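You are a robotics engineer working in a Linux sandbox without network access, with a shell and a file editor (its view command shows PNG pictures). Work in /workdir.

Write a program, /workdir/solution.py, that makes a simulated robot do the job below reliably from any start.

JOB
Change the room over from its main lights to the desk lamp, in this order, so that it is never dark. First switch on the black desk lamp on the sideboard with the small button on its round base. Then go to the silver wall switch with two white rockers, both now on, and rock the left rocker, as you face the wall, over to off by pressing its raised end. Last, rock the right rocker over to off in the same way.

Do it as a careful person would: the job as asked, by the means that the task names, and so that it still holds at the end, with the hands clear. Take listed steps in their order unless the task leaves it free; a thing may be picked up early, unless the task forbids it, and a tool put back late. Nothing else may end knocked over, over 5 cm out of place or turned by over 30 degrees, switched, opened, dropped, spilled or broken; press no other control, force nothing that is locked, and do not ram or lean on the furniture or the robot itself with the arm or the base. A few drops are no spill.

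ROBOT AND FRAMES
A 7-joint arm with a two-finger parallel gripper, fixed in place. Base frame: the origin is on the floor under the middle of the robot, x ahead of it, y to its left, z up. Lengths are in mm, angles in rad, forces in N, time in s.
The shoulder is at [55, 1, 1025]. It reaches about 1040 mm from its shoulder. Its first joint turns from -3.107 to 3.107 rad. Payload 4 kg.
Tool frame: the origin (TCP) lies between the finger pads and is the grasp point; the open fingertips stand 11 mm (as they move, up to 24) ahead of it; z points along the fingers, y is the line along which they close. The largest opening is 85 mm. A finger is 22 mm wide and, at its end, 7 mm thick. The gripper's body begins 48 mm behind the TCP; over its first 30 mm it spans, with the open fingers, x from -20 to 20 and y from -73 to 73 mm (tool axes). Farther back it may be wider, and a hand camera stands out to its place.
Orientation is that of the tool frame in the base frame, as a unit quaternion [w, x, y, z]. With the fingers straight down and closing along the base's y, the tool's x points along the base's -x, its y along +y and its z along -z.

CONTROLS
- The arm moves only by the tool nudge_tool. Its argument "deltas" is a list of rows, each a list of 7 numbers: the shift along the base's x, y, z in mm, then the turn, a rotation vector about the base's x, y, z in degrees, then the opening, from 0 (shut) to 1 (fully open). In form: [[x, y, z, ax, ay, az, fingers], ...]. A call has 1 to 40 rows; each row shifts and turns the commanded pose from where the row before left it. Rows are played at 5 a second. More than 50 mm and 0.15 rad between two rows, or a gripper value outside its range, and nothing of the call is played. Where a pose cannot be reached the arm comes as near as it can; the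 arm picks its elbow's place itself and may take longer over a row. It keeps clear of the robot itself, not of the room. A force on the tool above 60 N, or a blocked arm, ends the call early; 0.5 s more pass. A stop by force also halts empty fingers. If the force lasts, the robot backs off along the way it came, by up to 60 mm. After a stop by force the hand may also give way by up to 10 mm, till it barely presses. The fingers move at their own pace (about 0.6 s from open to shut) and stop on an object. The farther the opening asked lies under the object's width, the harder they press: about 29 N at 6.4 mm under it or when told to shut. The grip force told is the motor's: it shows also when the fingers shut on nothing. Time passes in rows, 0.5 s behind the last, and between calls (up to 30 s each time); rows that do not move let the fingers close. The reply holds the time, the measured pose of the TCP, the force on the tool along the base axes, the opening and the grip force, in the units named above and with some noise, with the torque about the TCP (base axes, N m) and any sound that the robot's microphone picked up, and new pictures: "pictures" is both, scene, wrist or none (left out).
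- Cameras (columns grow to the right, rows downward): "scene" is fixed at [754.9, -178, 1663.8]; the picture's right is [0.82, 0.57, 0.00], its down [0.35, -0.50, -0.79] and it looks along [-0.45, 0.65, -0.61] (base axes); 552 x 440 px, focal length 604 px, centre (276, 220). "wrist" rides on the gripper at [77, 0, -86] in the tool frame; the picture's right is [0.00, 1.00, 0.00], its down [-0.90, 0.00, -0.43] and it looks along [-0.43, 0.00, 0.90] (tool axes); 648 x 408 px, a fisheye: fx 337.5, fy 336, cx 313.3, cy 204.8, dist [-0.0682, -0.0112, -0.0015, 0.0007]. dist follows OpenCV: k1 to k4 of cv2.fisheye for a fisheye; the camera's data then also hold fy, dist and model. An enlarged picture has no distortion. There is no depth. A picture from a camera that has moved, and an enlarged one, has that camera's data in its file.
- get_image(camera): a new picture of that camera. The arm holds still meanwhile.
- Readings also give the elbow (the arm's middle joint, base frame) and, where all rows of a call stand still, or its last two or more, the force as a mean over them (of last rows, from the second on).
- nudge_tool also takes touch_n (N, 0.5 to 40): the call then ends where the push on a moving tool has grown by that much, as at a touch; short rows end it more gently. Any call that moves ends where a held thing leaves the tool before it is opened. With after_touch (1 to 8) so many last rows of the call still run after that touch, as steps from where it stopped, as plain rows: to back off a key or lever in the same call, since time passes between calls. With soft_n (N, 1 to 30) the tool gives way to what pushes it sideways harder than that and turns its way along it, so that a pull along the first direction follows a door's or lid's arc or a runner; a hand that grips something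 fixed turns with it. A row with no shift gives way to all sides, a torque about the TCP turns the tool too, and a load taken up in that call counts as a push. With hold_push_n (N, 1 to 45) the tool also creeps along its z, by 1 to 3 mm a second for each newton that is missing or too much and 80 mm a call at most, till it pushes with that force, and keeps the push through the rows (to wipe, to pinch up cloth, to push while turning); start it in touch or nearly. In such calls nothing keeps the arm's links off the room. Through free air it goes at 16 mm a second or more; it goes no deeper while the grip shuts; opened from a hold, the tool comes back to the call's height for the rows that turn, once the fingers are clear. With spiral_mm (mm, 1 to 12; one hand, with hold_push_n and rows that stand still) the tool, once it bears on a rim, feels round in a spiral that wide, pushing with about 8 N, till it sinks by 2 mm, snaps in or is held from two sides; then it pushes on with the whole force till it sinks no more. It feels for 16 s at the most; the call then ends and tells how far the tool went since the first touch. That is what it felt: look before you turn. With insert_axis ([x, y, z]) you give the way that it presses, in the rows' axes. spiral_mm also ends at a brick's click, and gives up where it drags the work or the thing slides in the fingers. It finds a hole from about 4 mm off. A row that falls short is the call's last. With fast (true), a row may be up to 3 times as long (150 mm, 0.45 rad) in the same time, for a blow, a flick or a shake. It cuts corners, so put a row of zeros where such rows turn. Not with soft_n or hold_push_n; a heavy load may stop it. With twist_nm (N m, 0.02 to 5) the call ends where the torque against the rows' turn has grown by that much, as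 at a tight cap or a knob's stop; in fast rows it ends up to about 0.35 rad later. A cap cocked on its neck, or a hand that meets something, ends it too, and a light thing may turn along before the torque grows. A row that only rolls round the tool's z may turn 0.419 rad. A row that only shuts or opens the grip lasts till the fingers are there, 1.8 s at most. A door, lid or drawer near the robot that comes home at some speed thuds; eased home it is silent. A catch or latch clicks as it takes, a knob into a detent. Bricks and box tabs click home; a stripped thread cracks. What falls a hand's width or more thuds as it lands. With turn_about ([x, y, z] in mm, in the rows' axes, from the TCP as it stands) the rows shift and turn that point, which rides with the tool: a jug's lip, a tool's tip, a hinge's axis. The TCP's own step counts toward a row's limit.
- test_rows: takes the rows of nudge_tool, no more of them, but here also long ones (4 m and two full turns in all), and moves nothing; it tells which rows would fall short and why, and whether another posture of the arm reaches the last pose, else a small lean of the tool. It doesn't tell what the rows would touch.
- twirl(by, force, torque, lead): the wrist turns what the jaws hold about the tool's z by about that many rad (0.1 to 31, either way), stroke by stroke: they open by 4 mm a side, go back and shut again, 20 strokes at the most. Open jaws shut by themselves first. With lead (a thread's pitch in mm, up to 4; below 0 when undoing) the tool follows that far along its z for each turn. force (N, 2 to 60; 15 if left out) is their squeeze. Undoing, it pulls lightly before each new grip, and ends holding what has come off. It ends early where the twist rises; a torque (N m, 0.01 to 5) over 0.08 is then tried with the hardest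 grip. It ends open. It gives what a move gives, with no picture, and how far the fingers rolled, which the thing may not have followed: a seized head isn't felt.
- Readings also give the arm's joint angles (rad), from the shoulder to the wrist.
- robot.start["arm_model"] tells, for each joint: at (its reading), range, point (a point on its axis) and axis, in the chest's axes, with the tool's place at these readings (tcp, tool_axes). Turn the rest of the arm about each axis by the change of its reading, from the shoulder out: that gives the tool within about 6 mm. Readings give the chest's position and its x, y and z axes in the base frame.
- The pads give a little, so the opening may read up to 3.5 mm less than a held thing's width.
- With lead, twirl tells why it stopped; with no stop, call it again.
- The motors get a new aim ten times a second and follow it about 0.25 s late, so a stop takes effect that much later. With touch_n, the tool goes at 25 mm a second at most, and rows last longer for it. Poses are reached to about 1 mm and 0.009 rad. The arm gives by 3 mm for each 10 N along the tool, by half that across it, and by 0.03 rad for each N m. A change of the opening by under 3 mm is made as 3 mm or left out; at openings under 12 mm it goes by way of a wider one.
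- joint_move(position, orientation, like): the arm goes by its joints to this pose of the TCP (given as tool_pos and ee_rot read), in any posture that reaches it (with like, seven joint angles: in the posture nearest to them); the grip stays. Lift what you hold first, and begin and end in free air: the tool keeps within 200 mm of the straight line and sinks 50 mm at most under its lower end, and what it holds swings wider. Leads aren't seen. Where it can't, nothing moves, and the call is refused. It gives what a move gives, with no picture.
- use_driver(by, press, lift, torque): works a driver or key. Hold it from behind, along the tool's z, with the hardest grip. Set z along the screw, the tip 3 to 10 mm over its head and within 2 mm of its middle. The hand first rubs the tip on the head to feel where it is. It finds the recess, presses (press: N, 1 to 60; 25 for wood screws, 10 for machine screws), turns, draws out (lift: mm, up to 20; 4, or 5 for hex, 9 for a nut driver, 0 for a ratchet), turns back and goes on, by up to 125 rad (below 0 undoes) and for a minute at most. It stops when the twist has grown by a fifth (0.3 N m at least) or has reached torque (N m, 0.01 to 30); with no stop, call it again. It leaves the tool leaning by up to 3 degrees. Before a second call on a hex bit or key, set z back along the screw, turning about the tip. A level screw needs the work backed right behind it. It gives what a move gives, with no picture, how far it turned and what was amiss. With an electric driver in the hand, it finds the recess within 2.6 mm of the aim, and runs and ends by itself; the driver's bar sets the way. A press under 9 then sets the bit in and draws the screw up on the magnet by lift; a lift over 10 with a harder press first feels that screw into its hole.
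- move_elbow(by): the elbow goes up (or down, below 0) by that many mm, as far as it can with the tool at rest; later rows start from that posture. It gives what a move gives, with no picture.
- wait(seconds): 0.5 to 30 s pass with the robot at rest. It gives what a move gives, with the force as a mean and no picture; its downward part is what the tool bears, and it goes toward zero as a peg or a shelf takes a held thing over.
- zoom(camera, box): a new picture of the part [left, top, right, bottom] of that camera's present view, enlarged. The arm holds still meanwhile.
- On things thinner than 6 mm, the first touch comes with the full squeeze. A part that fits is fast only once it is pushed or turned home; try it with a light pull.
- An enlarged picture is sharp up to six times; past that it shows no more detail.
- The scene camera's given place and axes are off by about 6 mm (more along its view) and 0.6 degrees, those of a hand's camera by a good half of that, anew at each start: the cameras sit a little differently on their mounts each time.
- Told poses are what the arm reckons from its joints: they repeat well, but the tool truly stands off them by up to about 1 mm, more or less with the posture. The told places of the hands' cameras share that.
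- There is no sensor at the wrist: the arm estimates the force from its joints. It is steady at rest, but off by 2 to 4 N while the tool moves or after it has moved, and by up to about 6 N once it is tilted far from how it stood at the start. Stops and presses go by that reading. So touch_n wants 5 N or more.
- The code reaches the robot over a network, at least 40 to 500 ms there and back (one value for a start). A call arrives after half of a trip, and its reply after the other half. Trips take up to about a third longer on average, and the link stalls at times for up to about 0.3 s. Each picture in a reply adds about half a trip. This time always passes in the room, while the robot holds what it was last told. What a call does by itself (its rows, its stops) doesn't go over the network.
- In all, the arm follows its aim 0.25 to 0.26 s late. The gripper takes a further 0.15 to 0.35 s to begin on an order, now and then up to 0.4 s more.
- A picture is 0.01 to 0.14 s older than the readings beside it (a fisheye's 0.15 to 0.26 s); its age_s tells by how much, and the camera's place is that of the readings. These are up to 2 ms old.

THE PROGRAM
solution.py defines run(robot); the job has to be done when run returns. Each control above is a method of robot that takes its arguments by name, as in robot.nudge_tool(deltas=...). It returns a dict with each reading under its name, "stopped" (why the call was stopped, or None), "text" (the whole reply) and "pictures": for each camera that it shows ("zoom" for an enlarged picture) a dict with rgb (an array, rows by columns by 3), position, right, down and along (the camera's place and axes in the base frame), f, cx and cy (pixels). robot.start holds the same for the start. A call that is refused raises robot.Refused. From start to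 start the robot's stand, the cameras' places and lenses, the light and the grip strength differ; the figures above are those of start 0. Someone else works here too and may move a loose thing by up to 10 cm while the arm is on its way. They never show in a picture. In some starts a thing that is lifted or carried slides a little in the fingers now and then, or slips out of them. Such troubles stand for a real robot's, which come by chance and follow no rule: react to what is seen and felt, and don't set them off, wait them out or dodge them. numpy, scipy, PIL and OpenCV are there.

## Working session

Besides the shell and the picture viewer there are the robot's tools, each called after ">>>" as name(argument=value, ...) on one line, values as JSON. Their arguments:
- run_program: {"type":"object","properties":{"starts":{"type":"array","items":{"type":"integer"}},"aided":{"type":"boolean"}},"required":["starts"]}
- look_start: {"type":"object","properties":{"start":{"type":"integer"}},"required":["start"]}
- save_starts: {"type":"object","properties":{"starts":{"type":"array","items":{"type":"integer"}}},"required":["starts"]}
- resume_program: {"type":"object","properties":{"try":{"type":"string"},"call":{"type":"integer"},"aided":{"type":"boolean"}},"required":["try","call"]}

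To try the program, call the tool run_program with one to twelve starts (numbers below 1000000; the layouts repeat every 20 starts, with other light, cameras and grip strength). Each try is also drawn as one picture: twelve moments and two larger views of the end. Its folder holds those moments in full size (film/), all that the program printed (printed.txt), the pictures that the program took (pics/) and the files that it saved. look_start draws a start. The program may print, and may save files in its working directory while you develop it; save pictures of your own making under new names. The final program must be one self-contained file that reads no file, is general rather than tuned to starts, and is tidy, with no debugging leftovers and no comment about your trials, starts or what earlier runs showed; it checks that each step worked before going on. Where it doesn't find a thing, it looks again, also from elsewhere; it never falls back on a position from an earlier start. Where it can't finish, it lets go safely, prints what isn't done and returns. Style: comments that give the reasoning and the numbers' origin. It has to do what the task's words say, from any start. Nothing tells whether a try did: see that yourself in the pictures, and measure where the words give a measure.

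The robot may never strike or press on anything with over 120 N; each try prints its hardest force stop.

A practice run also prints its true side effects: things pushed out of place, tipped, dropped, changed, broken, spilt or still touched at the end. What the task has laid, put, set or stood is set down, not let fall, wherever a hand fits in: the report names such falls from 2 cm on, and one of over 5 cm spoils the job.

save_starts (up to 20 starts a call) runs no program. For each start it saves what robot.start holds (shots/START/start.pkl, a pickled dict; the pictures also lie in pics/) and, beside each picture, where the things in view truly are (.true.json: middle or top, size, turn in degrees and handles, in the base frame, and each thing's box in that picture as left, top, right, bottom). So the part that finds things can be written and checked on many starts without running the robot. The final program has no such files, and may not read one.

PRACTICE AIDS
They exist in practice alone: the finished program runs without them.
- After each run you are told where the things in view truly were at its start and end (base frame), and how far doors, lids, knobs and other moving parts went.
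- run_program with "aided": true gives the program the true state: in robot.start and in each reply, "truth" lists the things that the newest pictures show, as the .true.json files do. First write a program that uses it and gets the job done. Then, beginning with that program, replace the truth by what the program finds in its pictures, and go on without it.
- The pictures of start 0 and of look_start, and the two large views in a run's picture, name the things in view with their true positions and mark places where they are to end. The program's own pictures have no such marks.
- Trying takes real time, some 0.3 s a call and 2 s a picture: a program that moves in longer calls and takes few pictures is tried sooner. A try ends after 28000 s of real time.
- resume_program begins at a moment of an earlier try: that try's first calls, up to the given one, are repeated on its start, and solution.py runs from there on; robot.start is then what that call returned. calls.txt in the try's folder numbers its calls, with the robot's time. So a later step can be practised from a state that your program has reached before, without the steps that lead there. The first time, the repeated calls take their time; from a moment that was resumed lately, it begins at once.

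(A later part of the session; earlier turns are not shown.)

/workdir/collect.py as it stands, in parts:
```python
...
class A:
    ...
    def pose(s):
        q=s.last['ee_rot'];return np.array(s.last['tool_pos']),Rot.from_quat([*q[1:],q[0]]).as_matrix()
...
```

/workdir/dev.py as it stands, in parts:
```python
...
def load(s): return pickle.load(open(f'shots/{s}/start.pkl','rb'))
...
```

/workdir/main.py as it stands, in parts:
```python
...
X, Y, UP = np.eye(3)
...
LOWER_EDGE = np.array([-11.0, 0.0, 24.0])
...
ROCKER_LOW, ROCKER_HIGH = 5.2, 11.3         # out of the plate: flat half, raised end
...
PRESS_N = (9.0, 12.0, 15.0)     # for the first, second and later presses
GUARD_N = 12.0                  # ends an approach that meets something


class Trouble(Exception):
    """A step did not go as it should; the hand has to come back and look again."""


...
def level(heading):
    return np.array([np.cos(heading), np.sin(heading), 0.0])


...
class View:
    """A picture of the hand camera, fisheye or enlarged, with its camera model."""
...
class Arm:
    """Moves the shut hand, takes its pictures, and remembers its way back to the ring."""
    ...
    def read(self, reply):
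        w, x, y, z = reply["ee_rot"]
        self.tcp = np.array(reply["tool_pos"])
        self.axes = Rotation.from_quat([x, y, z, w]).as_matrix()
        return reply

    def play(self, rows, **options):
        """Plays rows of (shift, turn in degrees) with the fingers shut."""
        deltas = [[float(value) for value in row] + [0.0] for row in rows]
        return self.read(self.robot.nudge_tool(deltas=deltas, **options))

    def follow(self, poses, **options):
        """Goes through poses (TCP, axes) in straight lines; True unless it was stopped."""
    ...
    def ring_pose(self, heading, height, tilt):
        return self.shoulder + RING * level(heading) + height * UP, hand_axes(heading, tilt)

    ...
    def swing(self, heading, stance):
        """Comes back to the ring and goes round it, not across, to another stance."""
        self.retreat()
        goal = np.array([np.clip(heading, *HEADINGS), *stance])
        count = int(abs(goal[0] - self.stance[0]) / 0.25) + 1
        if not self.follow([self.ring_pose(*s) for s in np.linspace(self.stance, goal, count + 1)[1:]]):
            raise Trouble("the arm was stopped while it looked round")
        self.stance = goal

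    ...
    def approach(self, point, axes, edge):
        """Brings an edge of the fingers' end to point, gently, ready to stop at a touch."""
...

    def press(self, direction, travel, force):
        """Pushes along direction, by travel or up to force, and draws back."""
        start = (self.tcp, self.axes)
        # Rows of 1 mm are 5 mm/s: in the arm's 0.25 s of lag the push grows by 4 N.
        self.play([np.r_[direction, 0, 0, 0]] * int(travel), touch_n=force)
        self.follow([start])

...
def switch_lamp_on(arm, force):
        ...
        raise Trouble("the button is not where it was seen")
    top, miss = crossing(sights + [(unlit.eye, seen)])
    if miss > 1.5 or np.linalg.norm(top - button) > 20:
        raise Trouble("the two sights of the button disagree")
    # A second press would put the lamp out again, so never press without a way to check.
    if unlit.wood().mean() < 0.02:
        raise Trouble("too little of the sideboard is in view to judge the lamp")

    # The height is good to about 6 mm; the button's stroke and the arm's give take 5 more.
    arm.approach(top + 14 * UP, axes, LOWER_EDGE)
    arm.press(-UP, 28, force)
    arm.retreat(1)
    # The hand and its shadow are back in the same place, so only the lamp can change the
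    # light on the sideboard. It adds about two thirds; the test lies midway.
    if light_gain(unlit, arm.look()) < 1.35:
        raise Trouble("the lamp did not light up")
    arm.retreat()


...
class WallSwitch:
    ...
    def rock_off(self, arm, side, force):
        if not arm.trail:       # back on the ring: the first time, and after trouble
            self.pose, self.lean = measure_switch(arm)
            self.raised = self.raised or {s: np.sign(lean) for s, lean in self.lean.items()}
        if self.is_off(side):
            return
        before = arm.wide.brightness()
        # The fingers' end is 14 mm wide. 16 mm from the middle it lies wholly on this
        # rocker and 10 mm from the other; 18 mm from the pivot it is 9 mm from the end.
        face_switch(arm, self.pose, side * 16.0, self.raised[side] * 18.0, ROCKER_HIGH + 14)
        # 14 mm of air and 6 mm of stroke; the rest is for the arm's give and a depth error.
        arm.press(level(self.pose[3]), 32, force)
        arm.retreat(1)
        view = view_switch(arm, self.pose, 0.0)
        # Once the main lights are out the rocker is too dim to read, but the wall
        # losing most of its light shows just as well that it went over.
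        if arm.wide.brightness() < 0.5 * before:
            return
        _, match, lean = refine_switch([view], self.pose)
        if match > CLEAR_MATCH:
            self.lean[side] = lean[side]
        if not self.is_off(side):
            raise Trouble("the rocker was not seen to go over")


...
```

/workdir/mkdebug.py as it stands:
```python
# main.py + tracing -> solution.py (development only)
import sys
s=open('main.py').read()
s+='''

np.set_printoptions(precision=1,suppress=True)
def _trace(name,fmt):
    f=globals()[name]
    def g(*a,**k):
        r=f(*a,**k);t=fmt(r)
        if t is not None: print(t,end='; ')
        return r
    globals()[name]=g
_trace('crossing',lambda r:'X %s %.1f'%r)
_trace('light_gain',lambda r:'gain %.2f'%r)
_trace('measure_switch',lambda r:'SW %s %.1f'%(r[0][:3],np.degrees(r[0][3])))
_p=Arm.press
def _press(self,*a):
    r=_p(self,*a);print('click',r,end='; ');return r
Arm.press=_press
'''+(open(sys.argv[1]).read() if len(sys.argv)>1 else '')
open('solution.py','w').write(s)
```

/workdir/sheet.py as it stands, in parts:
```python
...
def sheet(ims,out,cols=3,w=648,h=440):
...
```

>>> run_program(starts=[100,101,102,103,104,105,106,107,108,109,110,111])

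```text
start 100: the program ran to its end; ended at 108 s after 51 calls; force stops 0; side effects: none; picture: runs/009_start100/film.png
truly, at the start (base frame, mm): desk lamp switch middle [117.0, 631.0, 822.0], slid to -0.0 (shut 0.0, open 2.0); light switch rocker middle [615.0, 351.0, 1243.0], turned to 7.0 degrees (shut -7.0, open 7.0); second light switch rocker middle [634.0, 332.0, 1243.0], turned to 7.0 degrees (shut -7.0, open 7.0)
truly, at the end (base frame, mm): desk lamp switch middle [117.0, 631.0, 822.0], slid to -0.0 (shut 0.0, open 2.0); light switch rocker middle [615.0, 351.0, 1243.0], turned to -7.0 degrees (shut -7.0, open 7.0); second light switch rocker middle [634.0, 332.0, 1243.0], turned to -7.0 degrees (shut -7.0, open 7.0)
truly, parts that move: desk lamp switch slides from 0 (shut) to 2 (open) mm: -0 at the start, -0 to 1.6 on the way, -0 at the end; light switch rocker turns from -7 (shut) to 7 (open) degrees: 7 at the start, -7 to 7 on the way, -7 at the end; second light switch rocker turns from -7 (shut) to 7 (open) degrees: 7 at the start, -7 to 7 on the way, -7 at the end
Done: switch on the desk lamp.
Done: rock the left rocker to off.
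Done: rock the right rocker to off.

start 101: the program ran to its end; ended at 115 s after 54 calls; force stops 0; side effects: none; picture: runs/009_start101/film.png
truly, at the start (base frame, mm): desk lamp switch middle [188.0, 701.0, 822.0], slid to -0.0 (shut 0.0, open 2.0); light switch rocker middle [686.0, 422.0, 1243.0], turned to 7.0 degrees (shut -7.0, open 7.0); second light switch rocker middle [705.0, 403.0, 1243.0], turned to 7.0 degrees (shut -7.0, open 7.0)
truly, at the end (base frame, mm): desk lamp switch middle [188.0, 701.0, 822.0], slid to -0.0 (shut 0.0, open 2.0); light switch rocker middle [686.0, 422.0, 1243.0], turned to -7.0 degrees (shut -7.0, open 7.0); second light switch rocker middle [705.0, 403.0, 1243.0], turned to -7.0 degrees (shut -7.0, open 7.0)
truly, parts that move: desk lamp switch slides from 0 (shut) to 2 (open) mm: -0 at the start, -0 to 1.5 on the way, -0 at the end; light switch rocker turns from -7 (shut) to 7 (open) degrees: 7 at the start, -7 to 7 on the way, -7 at the end; second light switch rocker turns from -7 (shut) to 7 (open) degrees: 7 at the start, -7 to 7 on the way, -7 at the end
Done: switch on the desk lamp.
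Done: rock the left rocker to off.
Done: rock the right rocker to off.

start 102: the program ran to its end; ended at 182 s after 77 calls; force stops 0; side effects: none; picture: runs/009_start102/film.png
truly, at the start (base frame, mm): desk lamp switch middle [188.0, 631.0, 822.0], slid to -0.0 (shut 0.0, open 2.0); light switch rocker middle [686.0, 351.0, 1243.0], turned to 7.0 degrees (shut -7.0, open 7.0); second light switch rocker middle [705.0, 332.0, 1243.0], turned to 7.0 degrees (shut -7.0, open 7.0)
truly, at the end (base frame, mm): desk lamp switch middle [188.0, 631.0, 822.0], slid to -0.0 (shut 0.0, open 2.0); light switch rocker middle [686.0, 351.0, 1243.0], turned to 7.0 degrees (shut -7.0, open 7.0); second light switch rocker middle [705.0, 332.0, 1243.0], turned to 7.0 degrees (shut -7.0, open 7.0); desk lamp middle [106.0, 657.0, 1028.0], turned -75.0 degrees
truly, parts that move: desk lamp switch slides from 0 (shut) to 2 (open) mm: -0 at the start, -0 to 0.6 on the way, -0 at the end; light switch rocker turns from -7 (shut) to 7 (open) degrees: 7 at the start, 7 to 7 on the way, 7 at the end; second light switch rocker turns from -7 (shut) to 7 (open) degrees: 7 at the start, 7 to 7 on the way, 7 at the end
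Looking again: the lamp did not light up.
Looking again: the lamp did not light up.
Looking again: the lamp did not light up.
Stopped: the lamp did not light up. Not done: switch on the desk lamp; rock the left rocker to off; rock the right rocker to off.

start 103: the program ran to its end; ended at 126 s after 51 calls; force stops 0; side effects: none; picture: runs/009_start103/film.png
truly, at the start (base frame, mm): desk lamp switch middle [152.0, 666.0, 822.0], slid to -0.0 (shut 0.0, open 2.0); light switch rocker middle [651.0, 387.0, 1243.0], turned to 7.0 degrees (shut -7.0, open 7.0); second light switch rocker middle [670.0, 368.0, 1243.0], turned to 7.0 degrees (shut -7.0, open 7.0)
truly, at the end (base frame, mm): desk lamp switch middle [152.0, 666.0, 822.0], slid to -0.0 (shut 0.0, open 2.0); light switch rocker middle [651.0, 387.0, 1243.0], turned to -7.0 degrees (shut -7.0, open 7.0); second light switch rocker middle [670.0, 368.0, 1243.0], turned to -7.0 degrees (shut -7.0, open 7.0)
truly, parts that move: desk lamp switch slides from 0 (shut) to 2 (open) mm: -0 at the start, -0 to 1.7 on the way, -0 at the end; light switch rocker turns from -7 (shut) to 7 (open) degrees: 7 at the start, -7 to 7 on the way, -7 at the end; second light switch rocker turns from -7 (shut) to 7 (open) degrees: 7 at the start, -7 to 7 on the way, -7 at the end
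Done: switch on the desk lamp.
Done: rock the left rocker to off.
Done: rock the right rocker to off.

start 104: the program ran to its end; ended at 108 s after 51 calls; force stops 0; side effects: none; picture: runs/009_start104/film.png
truly, at the start (base frame, mm): desk lamp switch middle [117.0, 631.0, 822.0], slid to -0.0 (shut 0.0, open 2.0); light switch rocker middle [615.0, 351.0, 1243.0], turned to 7.0 degrees (shut -7.0, open 7.0); second light switch rocker middle [634.0, 332.0, 1243.0], turned to 7.0 degrees (shut -7.0, open 7.0)
truly, at the end (base frame, mm): desk lamp switch middle [117.0, 631.0, 822.0], slid to -0.0 (shut 0.0, open 2.0); light switch rocker middle [615.0, 351.0, 1243.0], turned to -7.0 degrees (shut -7.0, open 7.0); second light switch rocker middle [634.0, 332.0, 1243.0], turned to -7.0 degrees (shut -7.0, open 7.0)
truly, parts that move: desk lamp switch slides from 0 (shut) to 2 (open) mm: -0 at the start, -0 to 1.6 on the way, -0 at the end; light switch rocker turns from -7 (shut) to 7 (open) degrees: 7 at the start, -7 to 7 on the way, -7 at the end; second light switch rocker turns from -7 (shut) to 7 (open) degrees: 7 at the start, -7 to 7 on the way, -7 at the end
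Done: switch on the desk lamp.
Done: rock the left rocker to off.
Done: rock the right rocker to off.

start 105: the program ran to its end; ended at 138 s after 52 calls; force stops 0; side effects: none; picture: runs/009_start105/film.png
truly, at the start (base frame, mm): desk lamp switch middle [188.0, 701.0, 822.0], slid to -0.0 (shut 0.0, open 2.0); light switch rocker middle [686.0, 422.0, 1243.0], turned to 7.0 degrees (shut -7.0, open 7.0); second light switch rocker middle [705.0, 403.0, 1243.0], turned to 7.0 degrees (shut -7.0, open 7.0)
truly, at the end (base frame, mm): desk lamp switch middle [188.0, 701.0, 822.0], slid to -0.0 (shut 0.0, open 2.0); light switch rocker middle [686.0, 422.0, 1243.0], turned to -7.0 degrees (shut -7.0, open 7.0); second light switch rocker middle [705.0, 403.0, 1243.0], turned to -7.0 degrees (shut -7.0, open 7.0)
truly, parts that move: desk lamp switch slides from 0 (shut) to 2 (open) mm: -0 at the start, -0 to 1.6 on the way, -0 at the end; light switch rocker turns from -7 (shut) to 7 (open) degrees: 7 at the start, -7 to 7 on the way, -7 at the end; second light switch rocker turns from -7 (shut) to 7 (open) degrees: 7 at the start, -7 to 7 on the way, -7 at the end
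Done: switch on the desk lamp.
Done: rock the left rocker to off.
Done: rock the right rocker to off.

start 106: the program ran to its end; ended at 118 s after 51 calls; force stops 0; side effects: none; picture: runs/009_start106/film.png
truly, at the start (base frame, mm): desk lamp switch middle [188.0, 631.0, 822.0], slid to -0.0 (shut 0.0, open 2.0); light switch rocker middle [686.0, 351.0, 1243.0], turned to 7.0 degrees (shut -7.0, open 7.0); second light switch rocker middle [705.0, 332.0, 1243.0], turned to 7.0 degrees (shut -7.0, open 7.0)
truly, at the end (base frame, mm): desk lamp switch middle [188.0, 631.0, 822.0], slid to -0.0 (shut 0.0, open 2.0); light switch rocker middle [686.0, 351.0, 1243.0], turned to -7.0 degrees (shut -7.0, open 7.0); second light switch rocker middle [705.0, 332.0, 1243.0], turned to -7.0 degrees (shut -7.0, open 7.0)
truly, parts that move: desk lamp switch slides from 0 (shut) to 2 (open) mm: -0 at the start, -0 to 1.7 on the way, -0 at the end; light switch rocker turns from -7 (shut) to 7 (open) degrees: 7 at the start, -7 to 7 on the way, -7 at the end; second light switch rocker turns from -7 (shut) to 7 (open) degrees: 7 at the start, -7 to 7 on the way, -7 at the end
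Done: switch on the desk lamp.
Done: rock the left rocker to off.
Done: rock the right rocker to off.

start 107: the program ran to its end; ended at 115 s after 51 calls; force stops 0; side effects: none; picture: runs/009_start107/film.png
truly, at the start (base frame, mm): desk lamp switch middle [152.0, 666.0, 822.0], slid to -0.0 (shut 0.0, open 2.0); light switch rocker middle [651.0, 387.0, 1243.0], turned to 7.0 degrees (shut -7.0, open 7.0); second light switch rocker middle [670.0, 368.0, 1243.0], turned to 7.0 degrees (shut -7.0, open 7.0)
truly, at the end (base frame, mm): desk lamp switch middle [152.0, 666.0, 822.0], slid to -0.0 (shut 0.0, open 2.0); light switch rocker middle [651.0, 387.0, 1243.0], turned to -7.0 degrees (shut -7.0, open 7.0); second light switch rocker middle [670.0, 368.0, 1243.0], turned to -7.0 degrees (shut -7.0, open 7.0)
truly, parts that move: desk lamp switch slides from 0 (shut) to 2 (open) mm: -0 at the start, -0 to 1.6 on the way, -0 at the end; light switch rocker turns from -7 (shut) to 7 (open) degrees: 7 at the start, -7 to 7 on the way, -7 at the end; second light switch rocker turns from -7 (shut) to 7 (open) degrees: 7 at the start, -7 to 7 on the way, -7 at the end
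Done: switch on the desk lamp.
Done: rock the left rocker to off.
Done: rock the right rocker to off.

start 108: the program ran to its end; ended at 115 s after 51 calls; force stops 0; side effects: none; picture: runs/009_start108/film.png
truly, at the start (base frame, mm): desk lamp switch middle [117.0, 631.0, 822.0], slid to -0.0 (shut 0.0, open 2.0); light switch rocker middle [615.0, 351.0, 1243.0], turned to 7.0 degrees (shut -7.0, open 7.0); second light switch rocker middle [634.0, 332.0, 1243.0], turned to 7.0 degrees (shut -7.0, open 7.0)
truly, at the end (base frame, mm): desk lamp switch middle [117.0, 631.0, 822.0], slid to -0.0 (shut 0.0, open 2.0); light switch rocker middle [615.0, 351.0, 1243.0], turned to -7.0 degrees (shut -7.0, open 7.0); second light switch rocker middle [634.0, 332.0, 1243.0], turned to -7.0 degrees (shut -7.0, open 7.0)
truly, parts that move: desk lamp switch slides from 0 (shut) to 2 (open) mm: -0 at the start, -0 to 1.6 on the way, -0 at the end; light switch rocker turns from -7 (shut) to 7 (open) degrees: 7 at the start, -7 to 7 on the way, -7 at the end; second light switch rocker turns from -7 (shut) to 7 (open) degrees: 7 at the start, -7 to 7 on the way, -7 at the end
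Done: switch on the desk lamp.
Done: rock the left rocker to off.
Done: rock the right rocker to off.

start 109: the program ran to its end; ended at 120 s after 52 calls; force stops 0; side effects: none; picture: runs/009_start109/film.png
truly, at the start (base frame, mm): desk lamp switch middle [188.0, 701.0, 822.0], slid to -0.0 (shut 0.0, open 2.0); light switch rocker middle [686.0, 422.0, 1243.0], turned to 7.0 degrees (shut -7.0, open 7.0); second light switch rocker middle [705.0, 403.0, 1243.0], turned to 7.0 degrees (shut -7.0, open 7.0)
truly, at the end (base frame, mm): desk lamp switch middle [188.0, 701.0, 822.0], slid to -0.0 (shut 0.0, open 2.0); light switch rocker middle [686.0, 422.0, 1243.0], turned to -7.0 degrees (shut -7.0, open 7.0); second light switch rocker middle [705.0, 403.0, 1243.0], turned to -7.0 degrees (shut -7.0, open 7.0)
truly, parts that move: desk lamp switch slides from 0 (shut) to 2 (open) mm: -0 at the start, -0 to 1.5 on the way, -0 at the end; light switch rocker turns from -7 (shut) to 7 (open) degrees: 7 at the start, -7 to 7 on the way, -7 at the end; second light switch rocker turns from -7 (shut) to 7 (open) degrees: 7 at the start, -7 to 7 on the way, -7 at the end
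Done: switch on the desk lamp.
Done: rock the left rocker to off.
Done: rock the right rocker to off.

start 110: the program ran to its end; ended at 111 s after 51 calls; force stops 0; side effects: none; picture: runs/009_start110/film.png
truly, at the start (base frame, mm): desk lamp switch middle [188.0, 631.0, 822.0], slid to -0.0 (shut 0.0, open 2.0); light switch rocker middle [686.0, 351.0, 1243.0], turned to 7.0 degrees (shut -7.0, open 7.0); second light switch rocker middle [705.0, 332.0, 1243.0], turned to 7.0 degrees (shut -7.0, open 7.0)
truly, at the end (base frame, mm): desk lamp switch middle [188.0, 631.0, 822.0], slid to -0.0 (shut 0.0, open 2.0); light switch rocker middle [686.0, 351.0, 1243.0], turned to -7.0 degrees (shut -7.0, open 7.0); second light switch rocker middle [705.0, 332.0, 1243.0], turned to -7.0 degrees (shut -7.0, open 7.0)
truly, parts that move: desk lamp switch slides from 0 (shut) to 2 (open) mm: -0 at the start, -0 to 1.5 on the way, -0 at the end; light switch rocker turns from -7 (shut) to 7 (open) degrees: 7 at the start, -7 to 7 on the way, -7 at the end; second light switch rocker turns from -7 (shut) to 7 (open) degrees: 7 at the start, -7 to 7 on the way, -7 at the end
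Done: switch on the desk lamp.
Done: rock the left rocker to off.
Done: rock the right rocker to off.

start 111: the program ran to its end; ended at 115 s after 52 calls; force stops 0; side effects: none; picture: runs/009_start111/film.png
truly, at the start (base frame, mm): desk lamp switch middle [152.0, 666.0, 822.0], slid to -0.0 (shut 0.0, open 2.0); light switch rocker middle [651.0, 387.0, 1243.0], turned to 7.0 degrees (shut -7.0, open 7.0); second light switch rocker middle [670.0, 368.0, 1243.0], turned to 7.0 degrees (shut -7.0, open 7.0)
truly, at the end (base frame, mm): desk lamp switch middle [152.0, 666.0, 822.0], slid to -0.0 (shut 0.0, open 2.0); light switch rocker middle [651.0, 387.0, 1243.0], turned to -7.0 degrees (shut -7.0, open 7.0); second light switch rocker middle [670.0, 368.0, 1243.0], turned to -7.0 degrees (shut -7.0, open 7.0)
truly, parts that move: desk lamp switch slides from 0 (shut) to 2 (open) mm: -0 at the start, -0 to 1.6 on the way, -0 at the end; light switch rocker turns from -7 (shut) to 7 (open) degrees: 7 at the start, -7 to 7 on the way, -7 at the end; second light switch rocker turns from -7 (shut) to 7 (open) degrees: 7 at the start, -7 to 7 on the way, -7 at the end
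Done: switch on the desk lamp.
Done: rock the left rocker to off.
Done: rock the right rocker to off.
```

View /workdir/runs/009_start102/film.png

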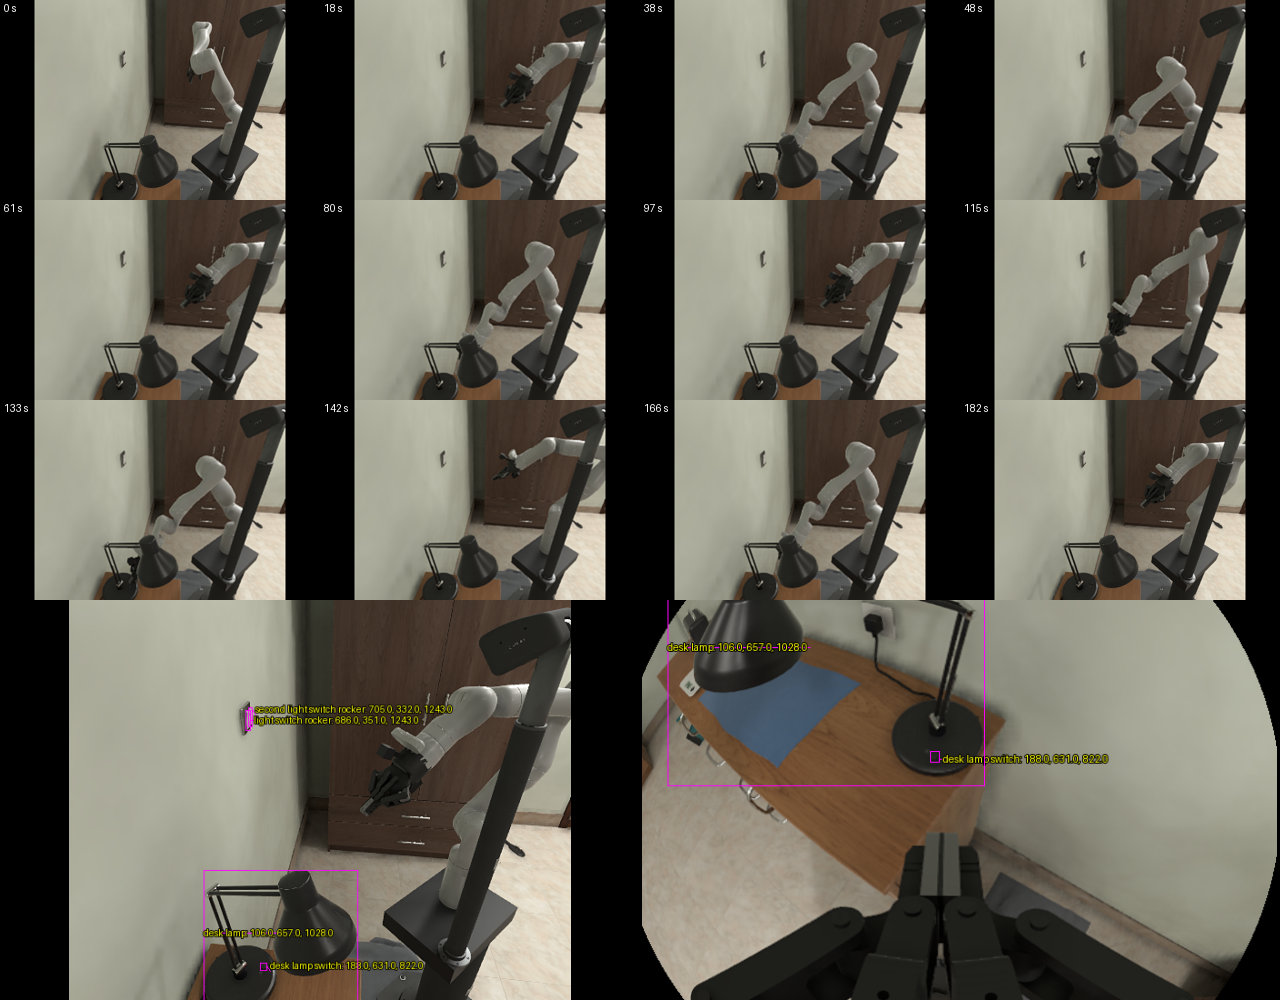

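```bash
cd /workdir && head -30 runs/009_start102/calls.txt | tr '\n' ';'; ls runs/009_start102/ runs/009_start102/pics | tr '\n' ' '; cat sheet.py
```

```text
1 1.4 s nudge_tool;2 10.5 s joint_move;3 12.4 s nudge_tool;4 12.6 s get_image;5 12.9 s zoom;6 15.0 s nudge_tool;7 15.2 s get_image;8 18.1 s nudge_tool;9 18.3 s get_image;10 19.1 s zoom;11 30.4 s nudge_tool;12 30.6 s get_image;13 31.3 s zoom;14 38.2 s nudge_tool;15 38.4 s get_image;16 38.7 s zoom;17 41.7 s nudge_tool;18 48.1 s nudge_tool;19 49.2 s nudge_tool;20 50.3 s nudge_tool;21 50.5 s get_image;22 52.4 s nudge_tool;23 54.8 s nudge_tool;24 57.3 s nudge_tool;25 57.5 s get_image;26 60.6 s nudge_tool;27 60.8 s get_image;28 61.5 s zoom;29 72.8 s nudge_tool;30 73.0 s get_image;runs/009_start102/: calls.txt film film.png pics printed.txt solution.py  runs/009_start102/pics: 000_scene.json 000_scene.png 000_wrist.json 000_wrist.png 005_wrist.json 005_wrist.png 006_zoom.json 006_zoom.png 008_wrist.json 008_wrist.png 011_wrist.json 011_wrist.png 012_zoom.json 012_zoom.png 015_wrist.json 015_wrist.png 016_zoom.json 016_zoom.png 019_wrist.json 019_wrist.png 020_zoom.json 020_zoom.png 026_wrist.json 026_wrist.png 031_wrist.json 031_wrist.png 034_wrist.json 034_wrist.png 035_zoom.json 035_zoom.png 038_wrist.json 038_wrist.png 039_zoom.json 039_zoom.png 042_wrist.json 042_wrist.png 043_zoom.json 043_zoom.png 049_wrist.json 049_wrist.png 054_wrist.json 054_wrist.png 057_wrist.json 057_wrist.png 058_zoom.json 058_zoom.png 061_wrist.json 061_wrist.png 062_zoom.json 062_zoom.png 065_wrist.json 065_wrist.png 066_zoom.json 066_zoom.png 072_wrist.json 072_wrist.png 077_wrist.json 077_wrist.png 079_wrist.json 079_wrist.png 080_zoom.json 080_zoom.png 083_wrist.json 083_wrist.png 084_zoom.json 084_zoom.png 086_wrist.json 086_wrist.png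 087_zoom.json 087_zoom.png 094_wrist.json 094_wrist.png import sys,pickle,numpy as np,cv2
def sheet(ims,out,cols=3,w=648,h=440):
    cells=[]
    for tag,im in ims:
        im=im[:,:,::-1] if im.ndim==3 else cv2.cvtColor(im,cv2.COLOR_GRAY2BGR)
        k=min(w/im.shape[1],h/im.shape[0]);im=cv2.resize(im,None,fx=k,fy=k,interpolation=cv2.INTER_AREA if k<1 else cv2.INTER_CUBIC)
        c=np.zeros((h,w,3),np.uint8);c[:im.shape[0],:im.shape[1]]=im[:h,:w]
        cv2.putText(c,str(tag),(5,20),0,0.6,(0,255,255),2);cells.append(c)
    while len(cells)%cols: cells.append(cells[0]*0)
    cv2.imwrite(out,np.vstack([np.hstack(cells[i:i+cols]) for i in range(0,len(cells),cols)]))
if __name__=='__main__':
    L=pickle.load(open(sys.argv[1],'rb'))
    sheet([(t,p['rgb']) for t,p in L],'v/a.jpg')
```

```bash
cd /workdir && cat > t7.py <<'EOF'
import json,glob,numpy as np,os,sys
from PIL import Image
import main as M
np.set_printoptions(precision=1,suppress=True)
def V(f,c=np.zeros(3)):
    p=json.load(open(f));p['rgb']=np.array(Image.open(f[:-4]+'png').convert('RGB'));return M.View(p,c)
# tool axes from camera axes
C=np.array([[0,1,0],[-0.9,0,-0.43],[-0.43,0,0.9]]);C/=np.linalg.norm(C,axis=1)[:,None]
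for d in sorted(glob.glob('runs/009_start*')):
    L=[l.split() for l in open(d+'/calls.txt')]
    print(d,'press time %.1f'%(float(L[17][1])-float(L[16][1])),[l[-1] for l in L[14:19]])
print(open('runs/009_start102/pics/006_zoom.json').read()[:900])
import sheet
d='runs/009_start102/pics/'
sheet.sheet([(n,np.array(Image.open(d+n+'.png').convert('RGB'))) for n in ['006_zoom','012_zoom','015_wrist','016_zoom','019_wrist','020_zoom']],'v/a.jpg',3,520,400)
EOF
python3 t7.py
cat > extra3.py <<'EOF'
_trace('fingertip_miss',lambda r:'tipmiss %s'%r)
_trace('sight_lamp',lambda r:'sight %s'%(r,))
_pl=Arm.play
def _play(self,rows,**o):
    r=_pl(self,rows,**o)
    if o.get('touch_n') in PRESS_N and len(rows)>20 and abs(np.linalg.norm(rows[0])-1)<1e-6:
        print('PRESS end edge',self.tcp+self.axes@LOWER_EDGE,'F',r['wrist_force'],r['stopped'],r.get('heard'),end='; ')
    return r
Arm.play=_play
_ps=persist
def persist(arm,step,attempts=1): return _ps(arm,step,1)
EOF
python3 mkdebug.py extra3.py
```

```text
runs/009_start100 press time 5.6 ['get_image', 'zoom', 'nudge_tool', 'nudge_tool', 'nudge_tool']
runs/009_start101 press time 2.9 ['nudge_tool', 'get_image', 'zoom', 'nudge_tool', 'nudge_tool']
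runs/009_start102 press time 6.4 ['get_image', 'zoom', 'nudge_tool', 'nudge_tool', 'nudge_tool']
runs/009_start103 press time 4.7 ['get_image', 'zoom', 'nudge_tool', 'nudge_tool', 'nudge_tool']
runs/009_start104 press time 5.3 ['get_image', 'zoom', 'nudge_tool', 'nudge_tool', 'nudge_tool']
runs/009_start105 press time 3.5 ['nudge_tool', 'get_image', 'zoom', 'nudge_tool', 'nudge_tool']
runs/009_start106 press time 6.7 ['get_image', 'zoom', 'nudge_tool', 'nudge_tool', 'nudge_tool']
runs/009_start107 press time 5.3 ['get_image', 'zoom', 'nudge_tool', 'nudge_tool', 'nudge_tool']
runs/009_start108 press time 5.8 ['get_image', 'zoom', 'nudge_tool', 'nudge_tool', 'nudge_tool']
runs/009_start109 press time 4.7 ['get_image', 'zoom', 'nudge_tool', 'nudge_tool', 'nudge_tool']
runs/009_start110 press time 4.2 ['get_image', 'zoom', 'nudge_tool', 'nudge_tool', 'nudge_tool']
runs/009_start111 press time 6.6 ['get_image', 'zoom', 'nudge_tool', 'nudge_tool', 'nudge_tool']
{"position": [300.8, 163.2, 1394.5], "right": [0.5717, -0.8205, 0.0004], "down": [-0.4766, -0.3325, -0.8138], "along": [0.6679, 0.4651, -0.5811], "f": 2234.9, "cx": 343.3, "cy": 126.1, "age_s": 0.2}
```

>>> run_program(starts=[102])

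```text
start 102: the program ran to its end; ended at 119 s after 51 calls; force stops 0; side effects: none; picture: runs/010_start102/film.png
truly, at the start (base frame, mm): desk lamp switch middle [188.0, 631.0, 822.0], slid to -0.0 (shut 0.0, open 2.0); light switch rocker middle [686.0, 351.0, 1243.0], turned to 7.0 degrees (shut -7.0, open 7.0); second light switch rocker middle [705.0, 332.0, 1243.0], turned to 7.0 degrees (shut -7.0, open 7.0)
truly, at the end (base frame, mm): desk lamp switch middle [188.0, 631.0, 822.0], slid to -0.0 (shut 0.0, open 2.0); light switch rocker middle [686.0, 351.0, 1243.0], turned to -7.0 degrees (shut -7.0, open 7.0); second light switch rocker middle [705.0, 332.0, 1243.0], turned to -7.0 degrees (shut -7.0, open 7.0)
truly, parts that move: desk lamp switch slides from 0 (shut) to 2 (open) mm: -0 at the start, -0 to 0.8 on the way, -0 at the end; light switch rocker turns from -7 (shut) to 7 (open) degrees: 7 at the start, -7 to 7 on the way, -7 at the end; second light switch rocker turns from -7 (shut) to 7 (open) degrees: 7 at the start, -7 to 7 on the way, -7 at the end
tipmiss [ 1.5 -0.9  1.1]; sight (array([198.7, 681.2, 829.3]), array([185.1, 630.4, 839.3])); sight (array([203. , 680.8, 826.7]), array([186.6, 630.4, 836.7])); X [186.1 630.5 836. ] 0.4; PRESS end edge [186.7 630.7 823.3] F [1.2, -0.5, 1.0] None click; click None; gain 1.69; Done: switch on the desk lamp.
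X [ 696.8  345.  1250.2] 0.5; SW [ 697.1  345.3 1249.7] 45.3; PRESS end edge [ 682.1  352.  1246.5] F [0.0, -0.1, -1.4] stopped in row 27: the force on the tool changed by as much as was asked; the commanded pose now lies on the row's line, as far along as the tool got click; click None; Done: rock the left rocker to off.
PRESS end edge [ 703.7  329.7 1245.9] F [0.7, -0.2, -2.3] stopped in row 28: the force on the tool changed by as much as was asked; the commanded pose now lies on the row's line, as far along as the tool got click; click None; Done: rock the right rocker to off.
```

View /workdir/v/a.jpg

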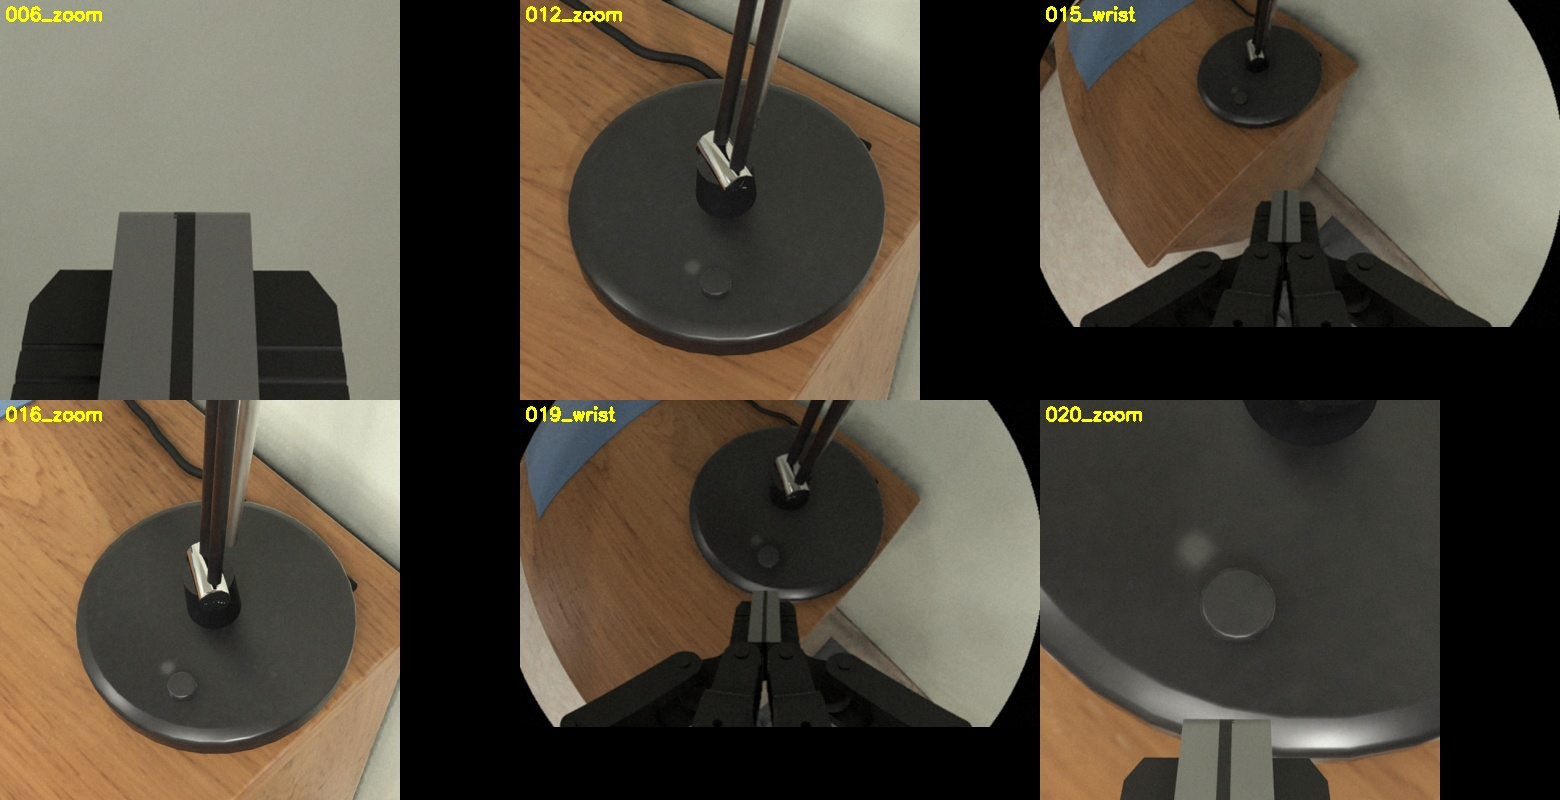

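```bash
cd /workdir && python3 - <<'EOF'
s=open('main.py').read()
def rep(a,b):
    global s
    assert s.count(a)==1,(s.count(a),a)
    s=s.replace(a,b)
rep('''GUARD_N = 12.0                  # ends an approach that meets something
''','''GUARD_N = 12.0                  # ends an approach that meets something
# The camera's error along its view does not show on the fingertips, so depth is left
# to touch: a press begins 20 mm short of where the control is seen and may go 32 mm
# past it, which allows for 20 mm of error and 12 mm of stroke and give of the arm.
STANDOFF, PRESS_TRAVEL = 20.0, 52.0
''')
rep('''    def press(self, direction, travel, force):
        """Pushes along direction, by travel or up to force, and draws back."""''','''    def press(self, direction, force):
        """Pushes along direction until it feels force, and draws back."""''')
rep('''        # Rows of 1 mm are 5 mm/s: in the arm's 0.25 s of lag the push grows by 4 N.
        self.play([np.r_[direction, 0, 0, 0]] * int(travel), touch_n=force)
''','''        # 40 rows make 6.5 mm/s: in the arm's 0.25 s of lag the push grows by about 6 N more.
        self.play([np.r_[direction * PRESS_TRAVEL / 40, 0, 0, 0]] * 40, touch_n=force)
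''')
rep('''    # The height is good to about 6 mm; the button's stroke and the arm's give take 5 more.
    arm.approach(top + 14 * UP, axes, LOWER_EDGE)
    arm.press(-UP, 28, force)
''','''    arm.approach(top + STANDOFF * UP, axes, LOWER_EDGE)
    arm.press(-UP, force)
''')
rep('''self.raised[side] * 18.0, ROCKER_HIGH + 14)
        # 14 mm of air and 6 mm of stroke; the rest is for the arm's give and a depth error.
        arm.press(level(self.pose[3]), 32, force)
''','''self.raised[side] * 18.0, ROCKER_HIGH + STANDOFF)
        arm.press(level(self.pose[3]), force)
''')
rep('''        if not self.follow([self.ring_pose(*s) for s in np.linspace(self.stance, goal, count + 1)[1:]]):
''','''        stances = np.linspace(self.stance, goal, count + 1)[1:]
        if not self.follow([self.ring_pose(*between) for between in stances]):
''')
open('main.py','w').write(s)
EOF
cat > extra3.py <<'EOF'
_trace('fingertip_miss',lambda r:'tipmiss %s'%r)
_pl=Arm.play
def _play(self,rows,**o):
    r=_pl(self,rows,**o)
    if len(rows)==40 and abs(np.linalg.norm(rows[0])-1.3)<1e-6:
        print('PRESS',str(r['stopped'])[:17],r.get('heard'),end='; ')
    return r
Arm.play=_play
Arm.press=_p
EOF
python3 mkdebug.py extra3.py; awk 'length>100' main.py
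```

```text
(no output)
```

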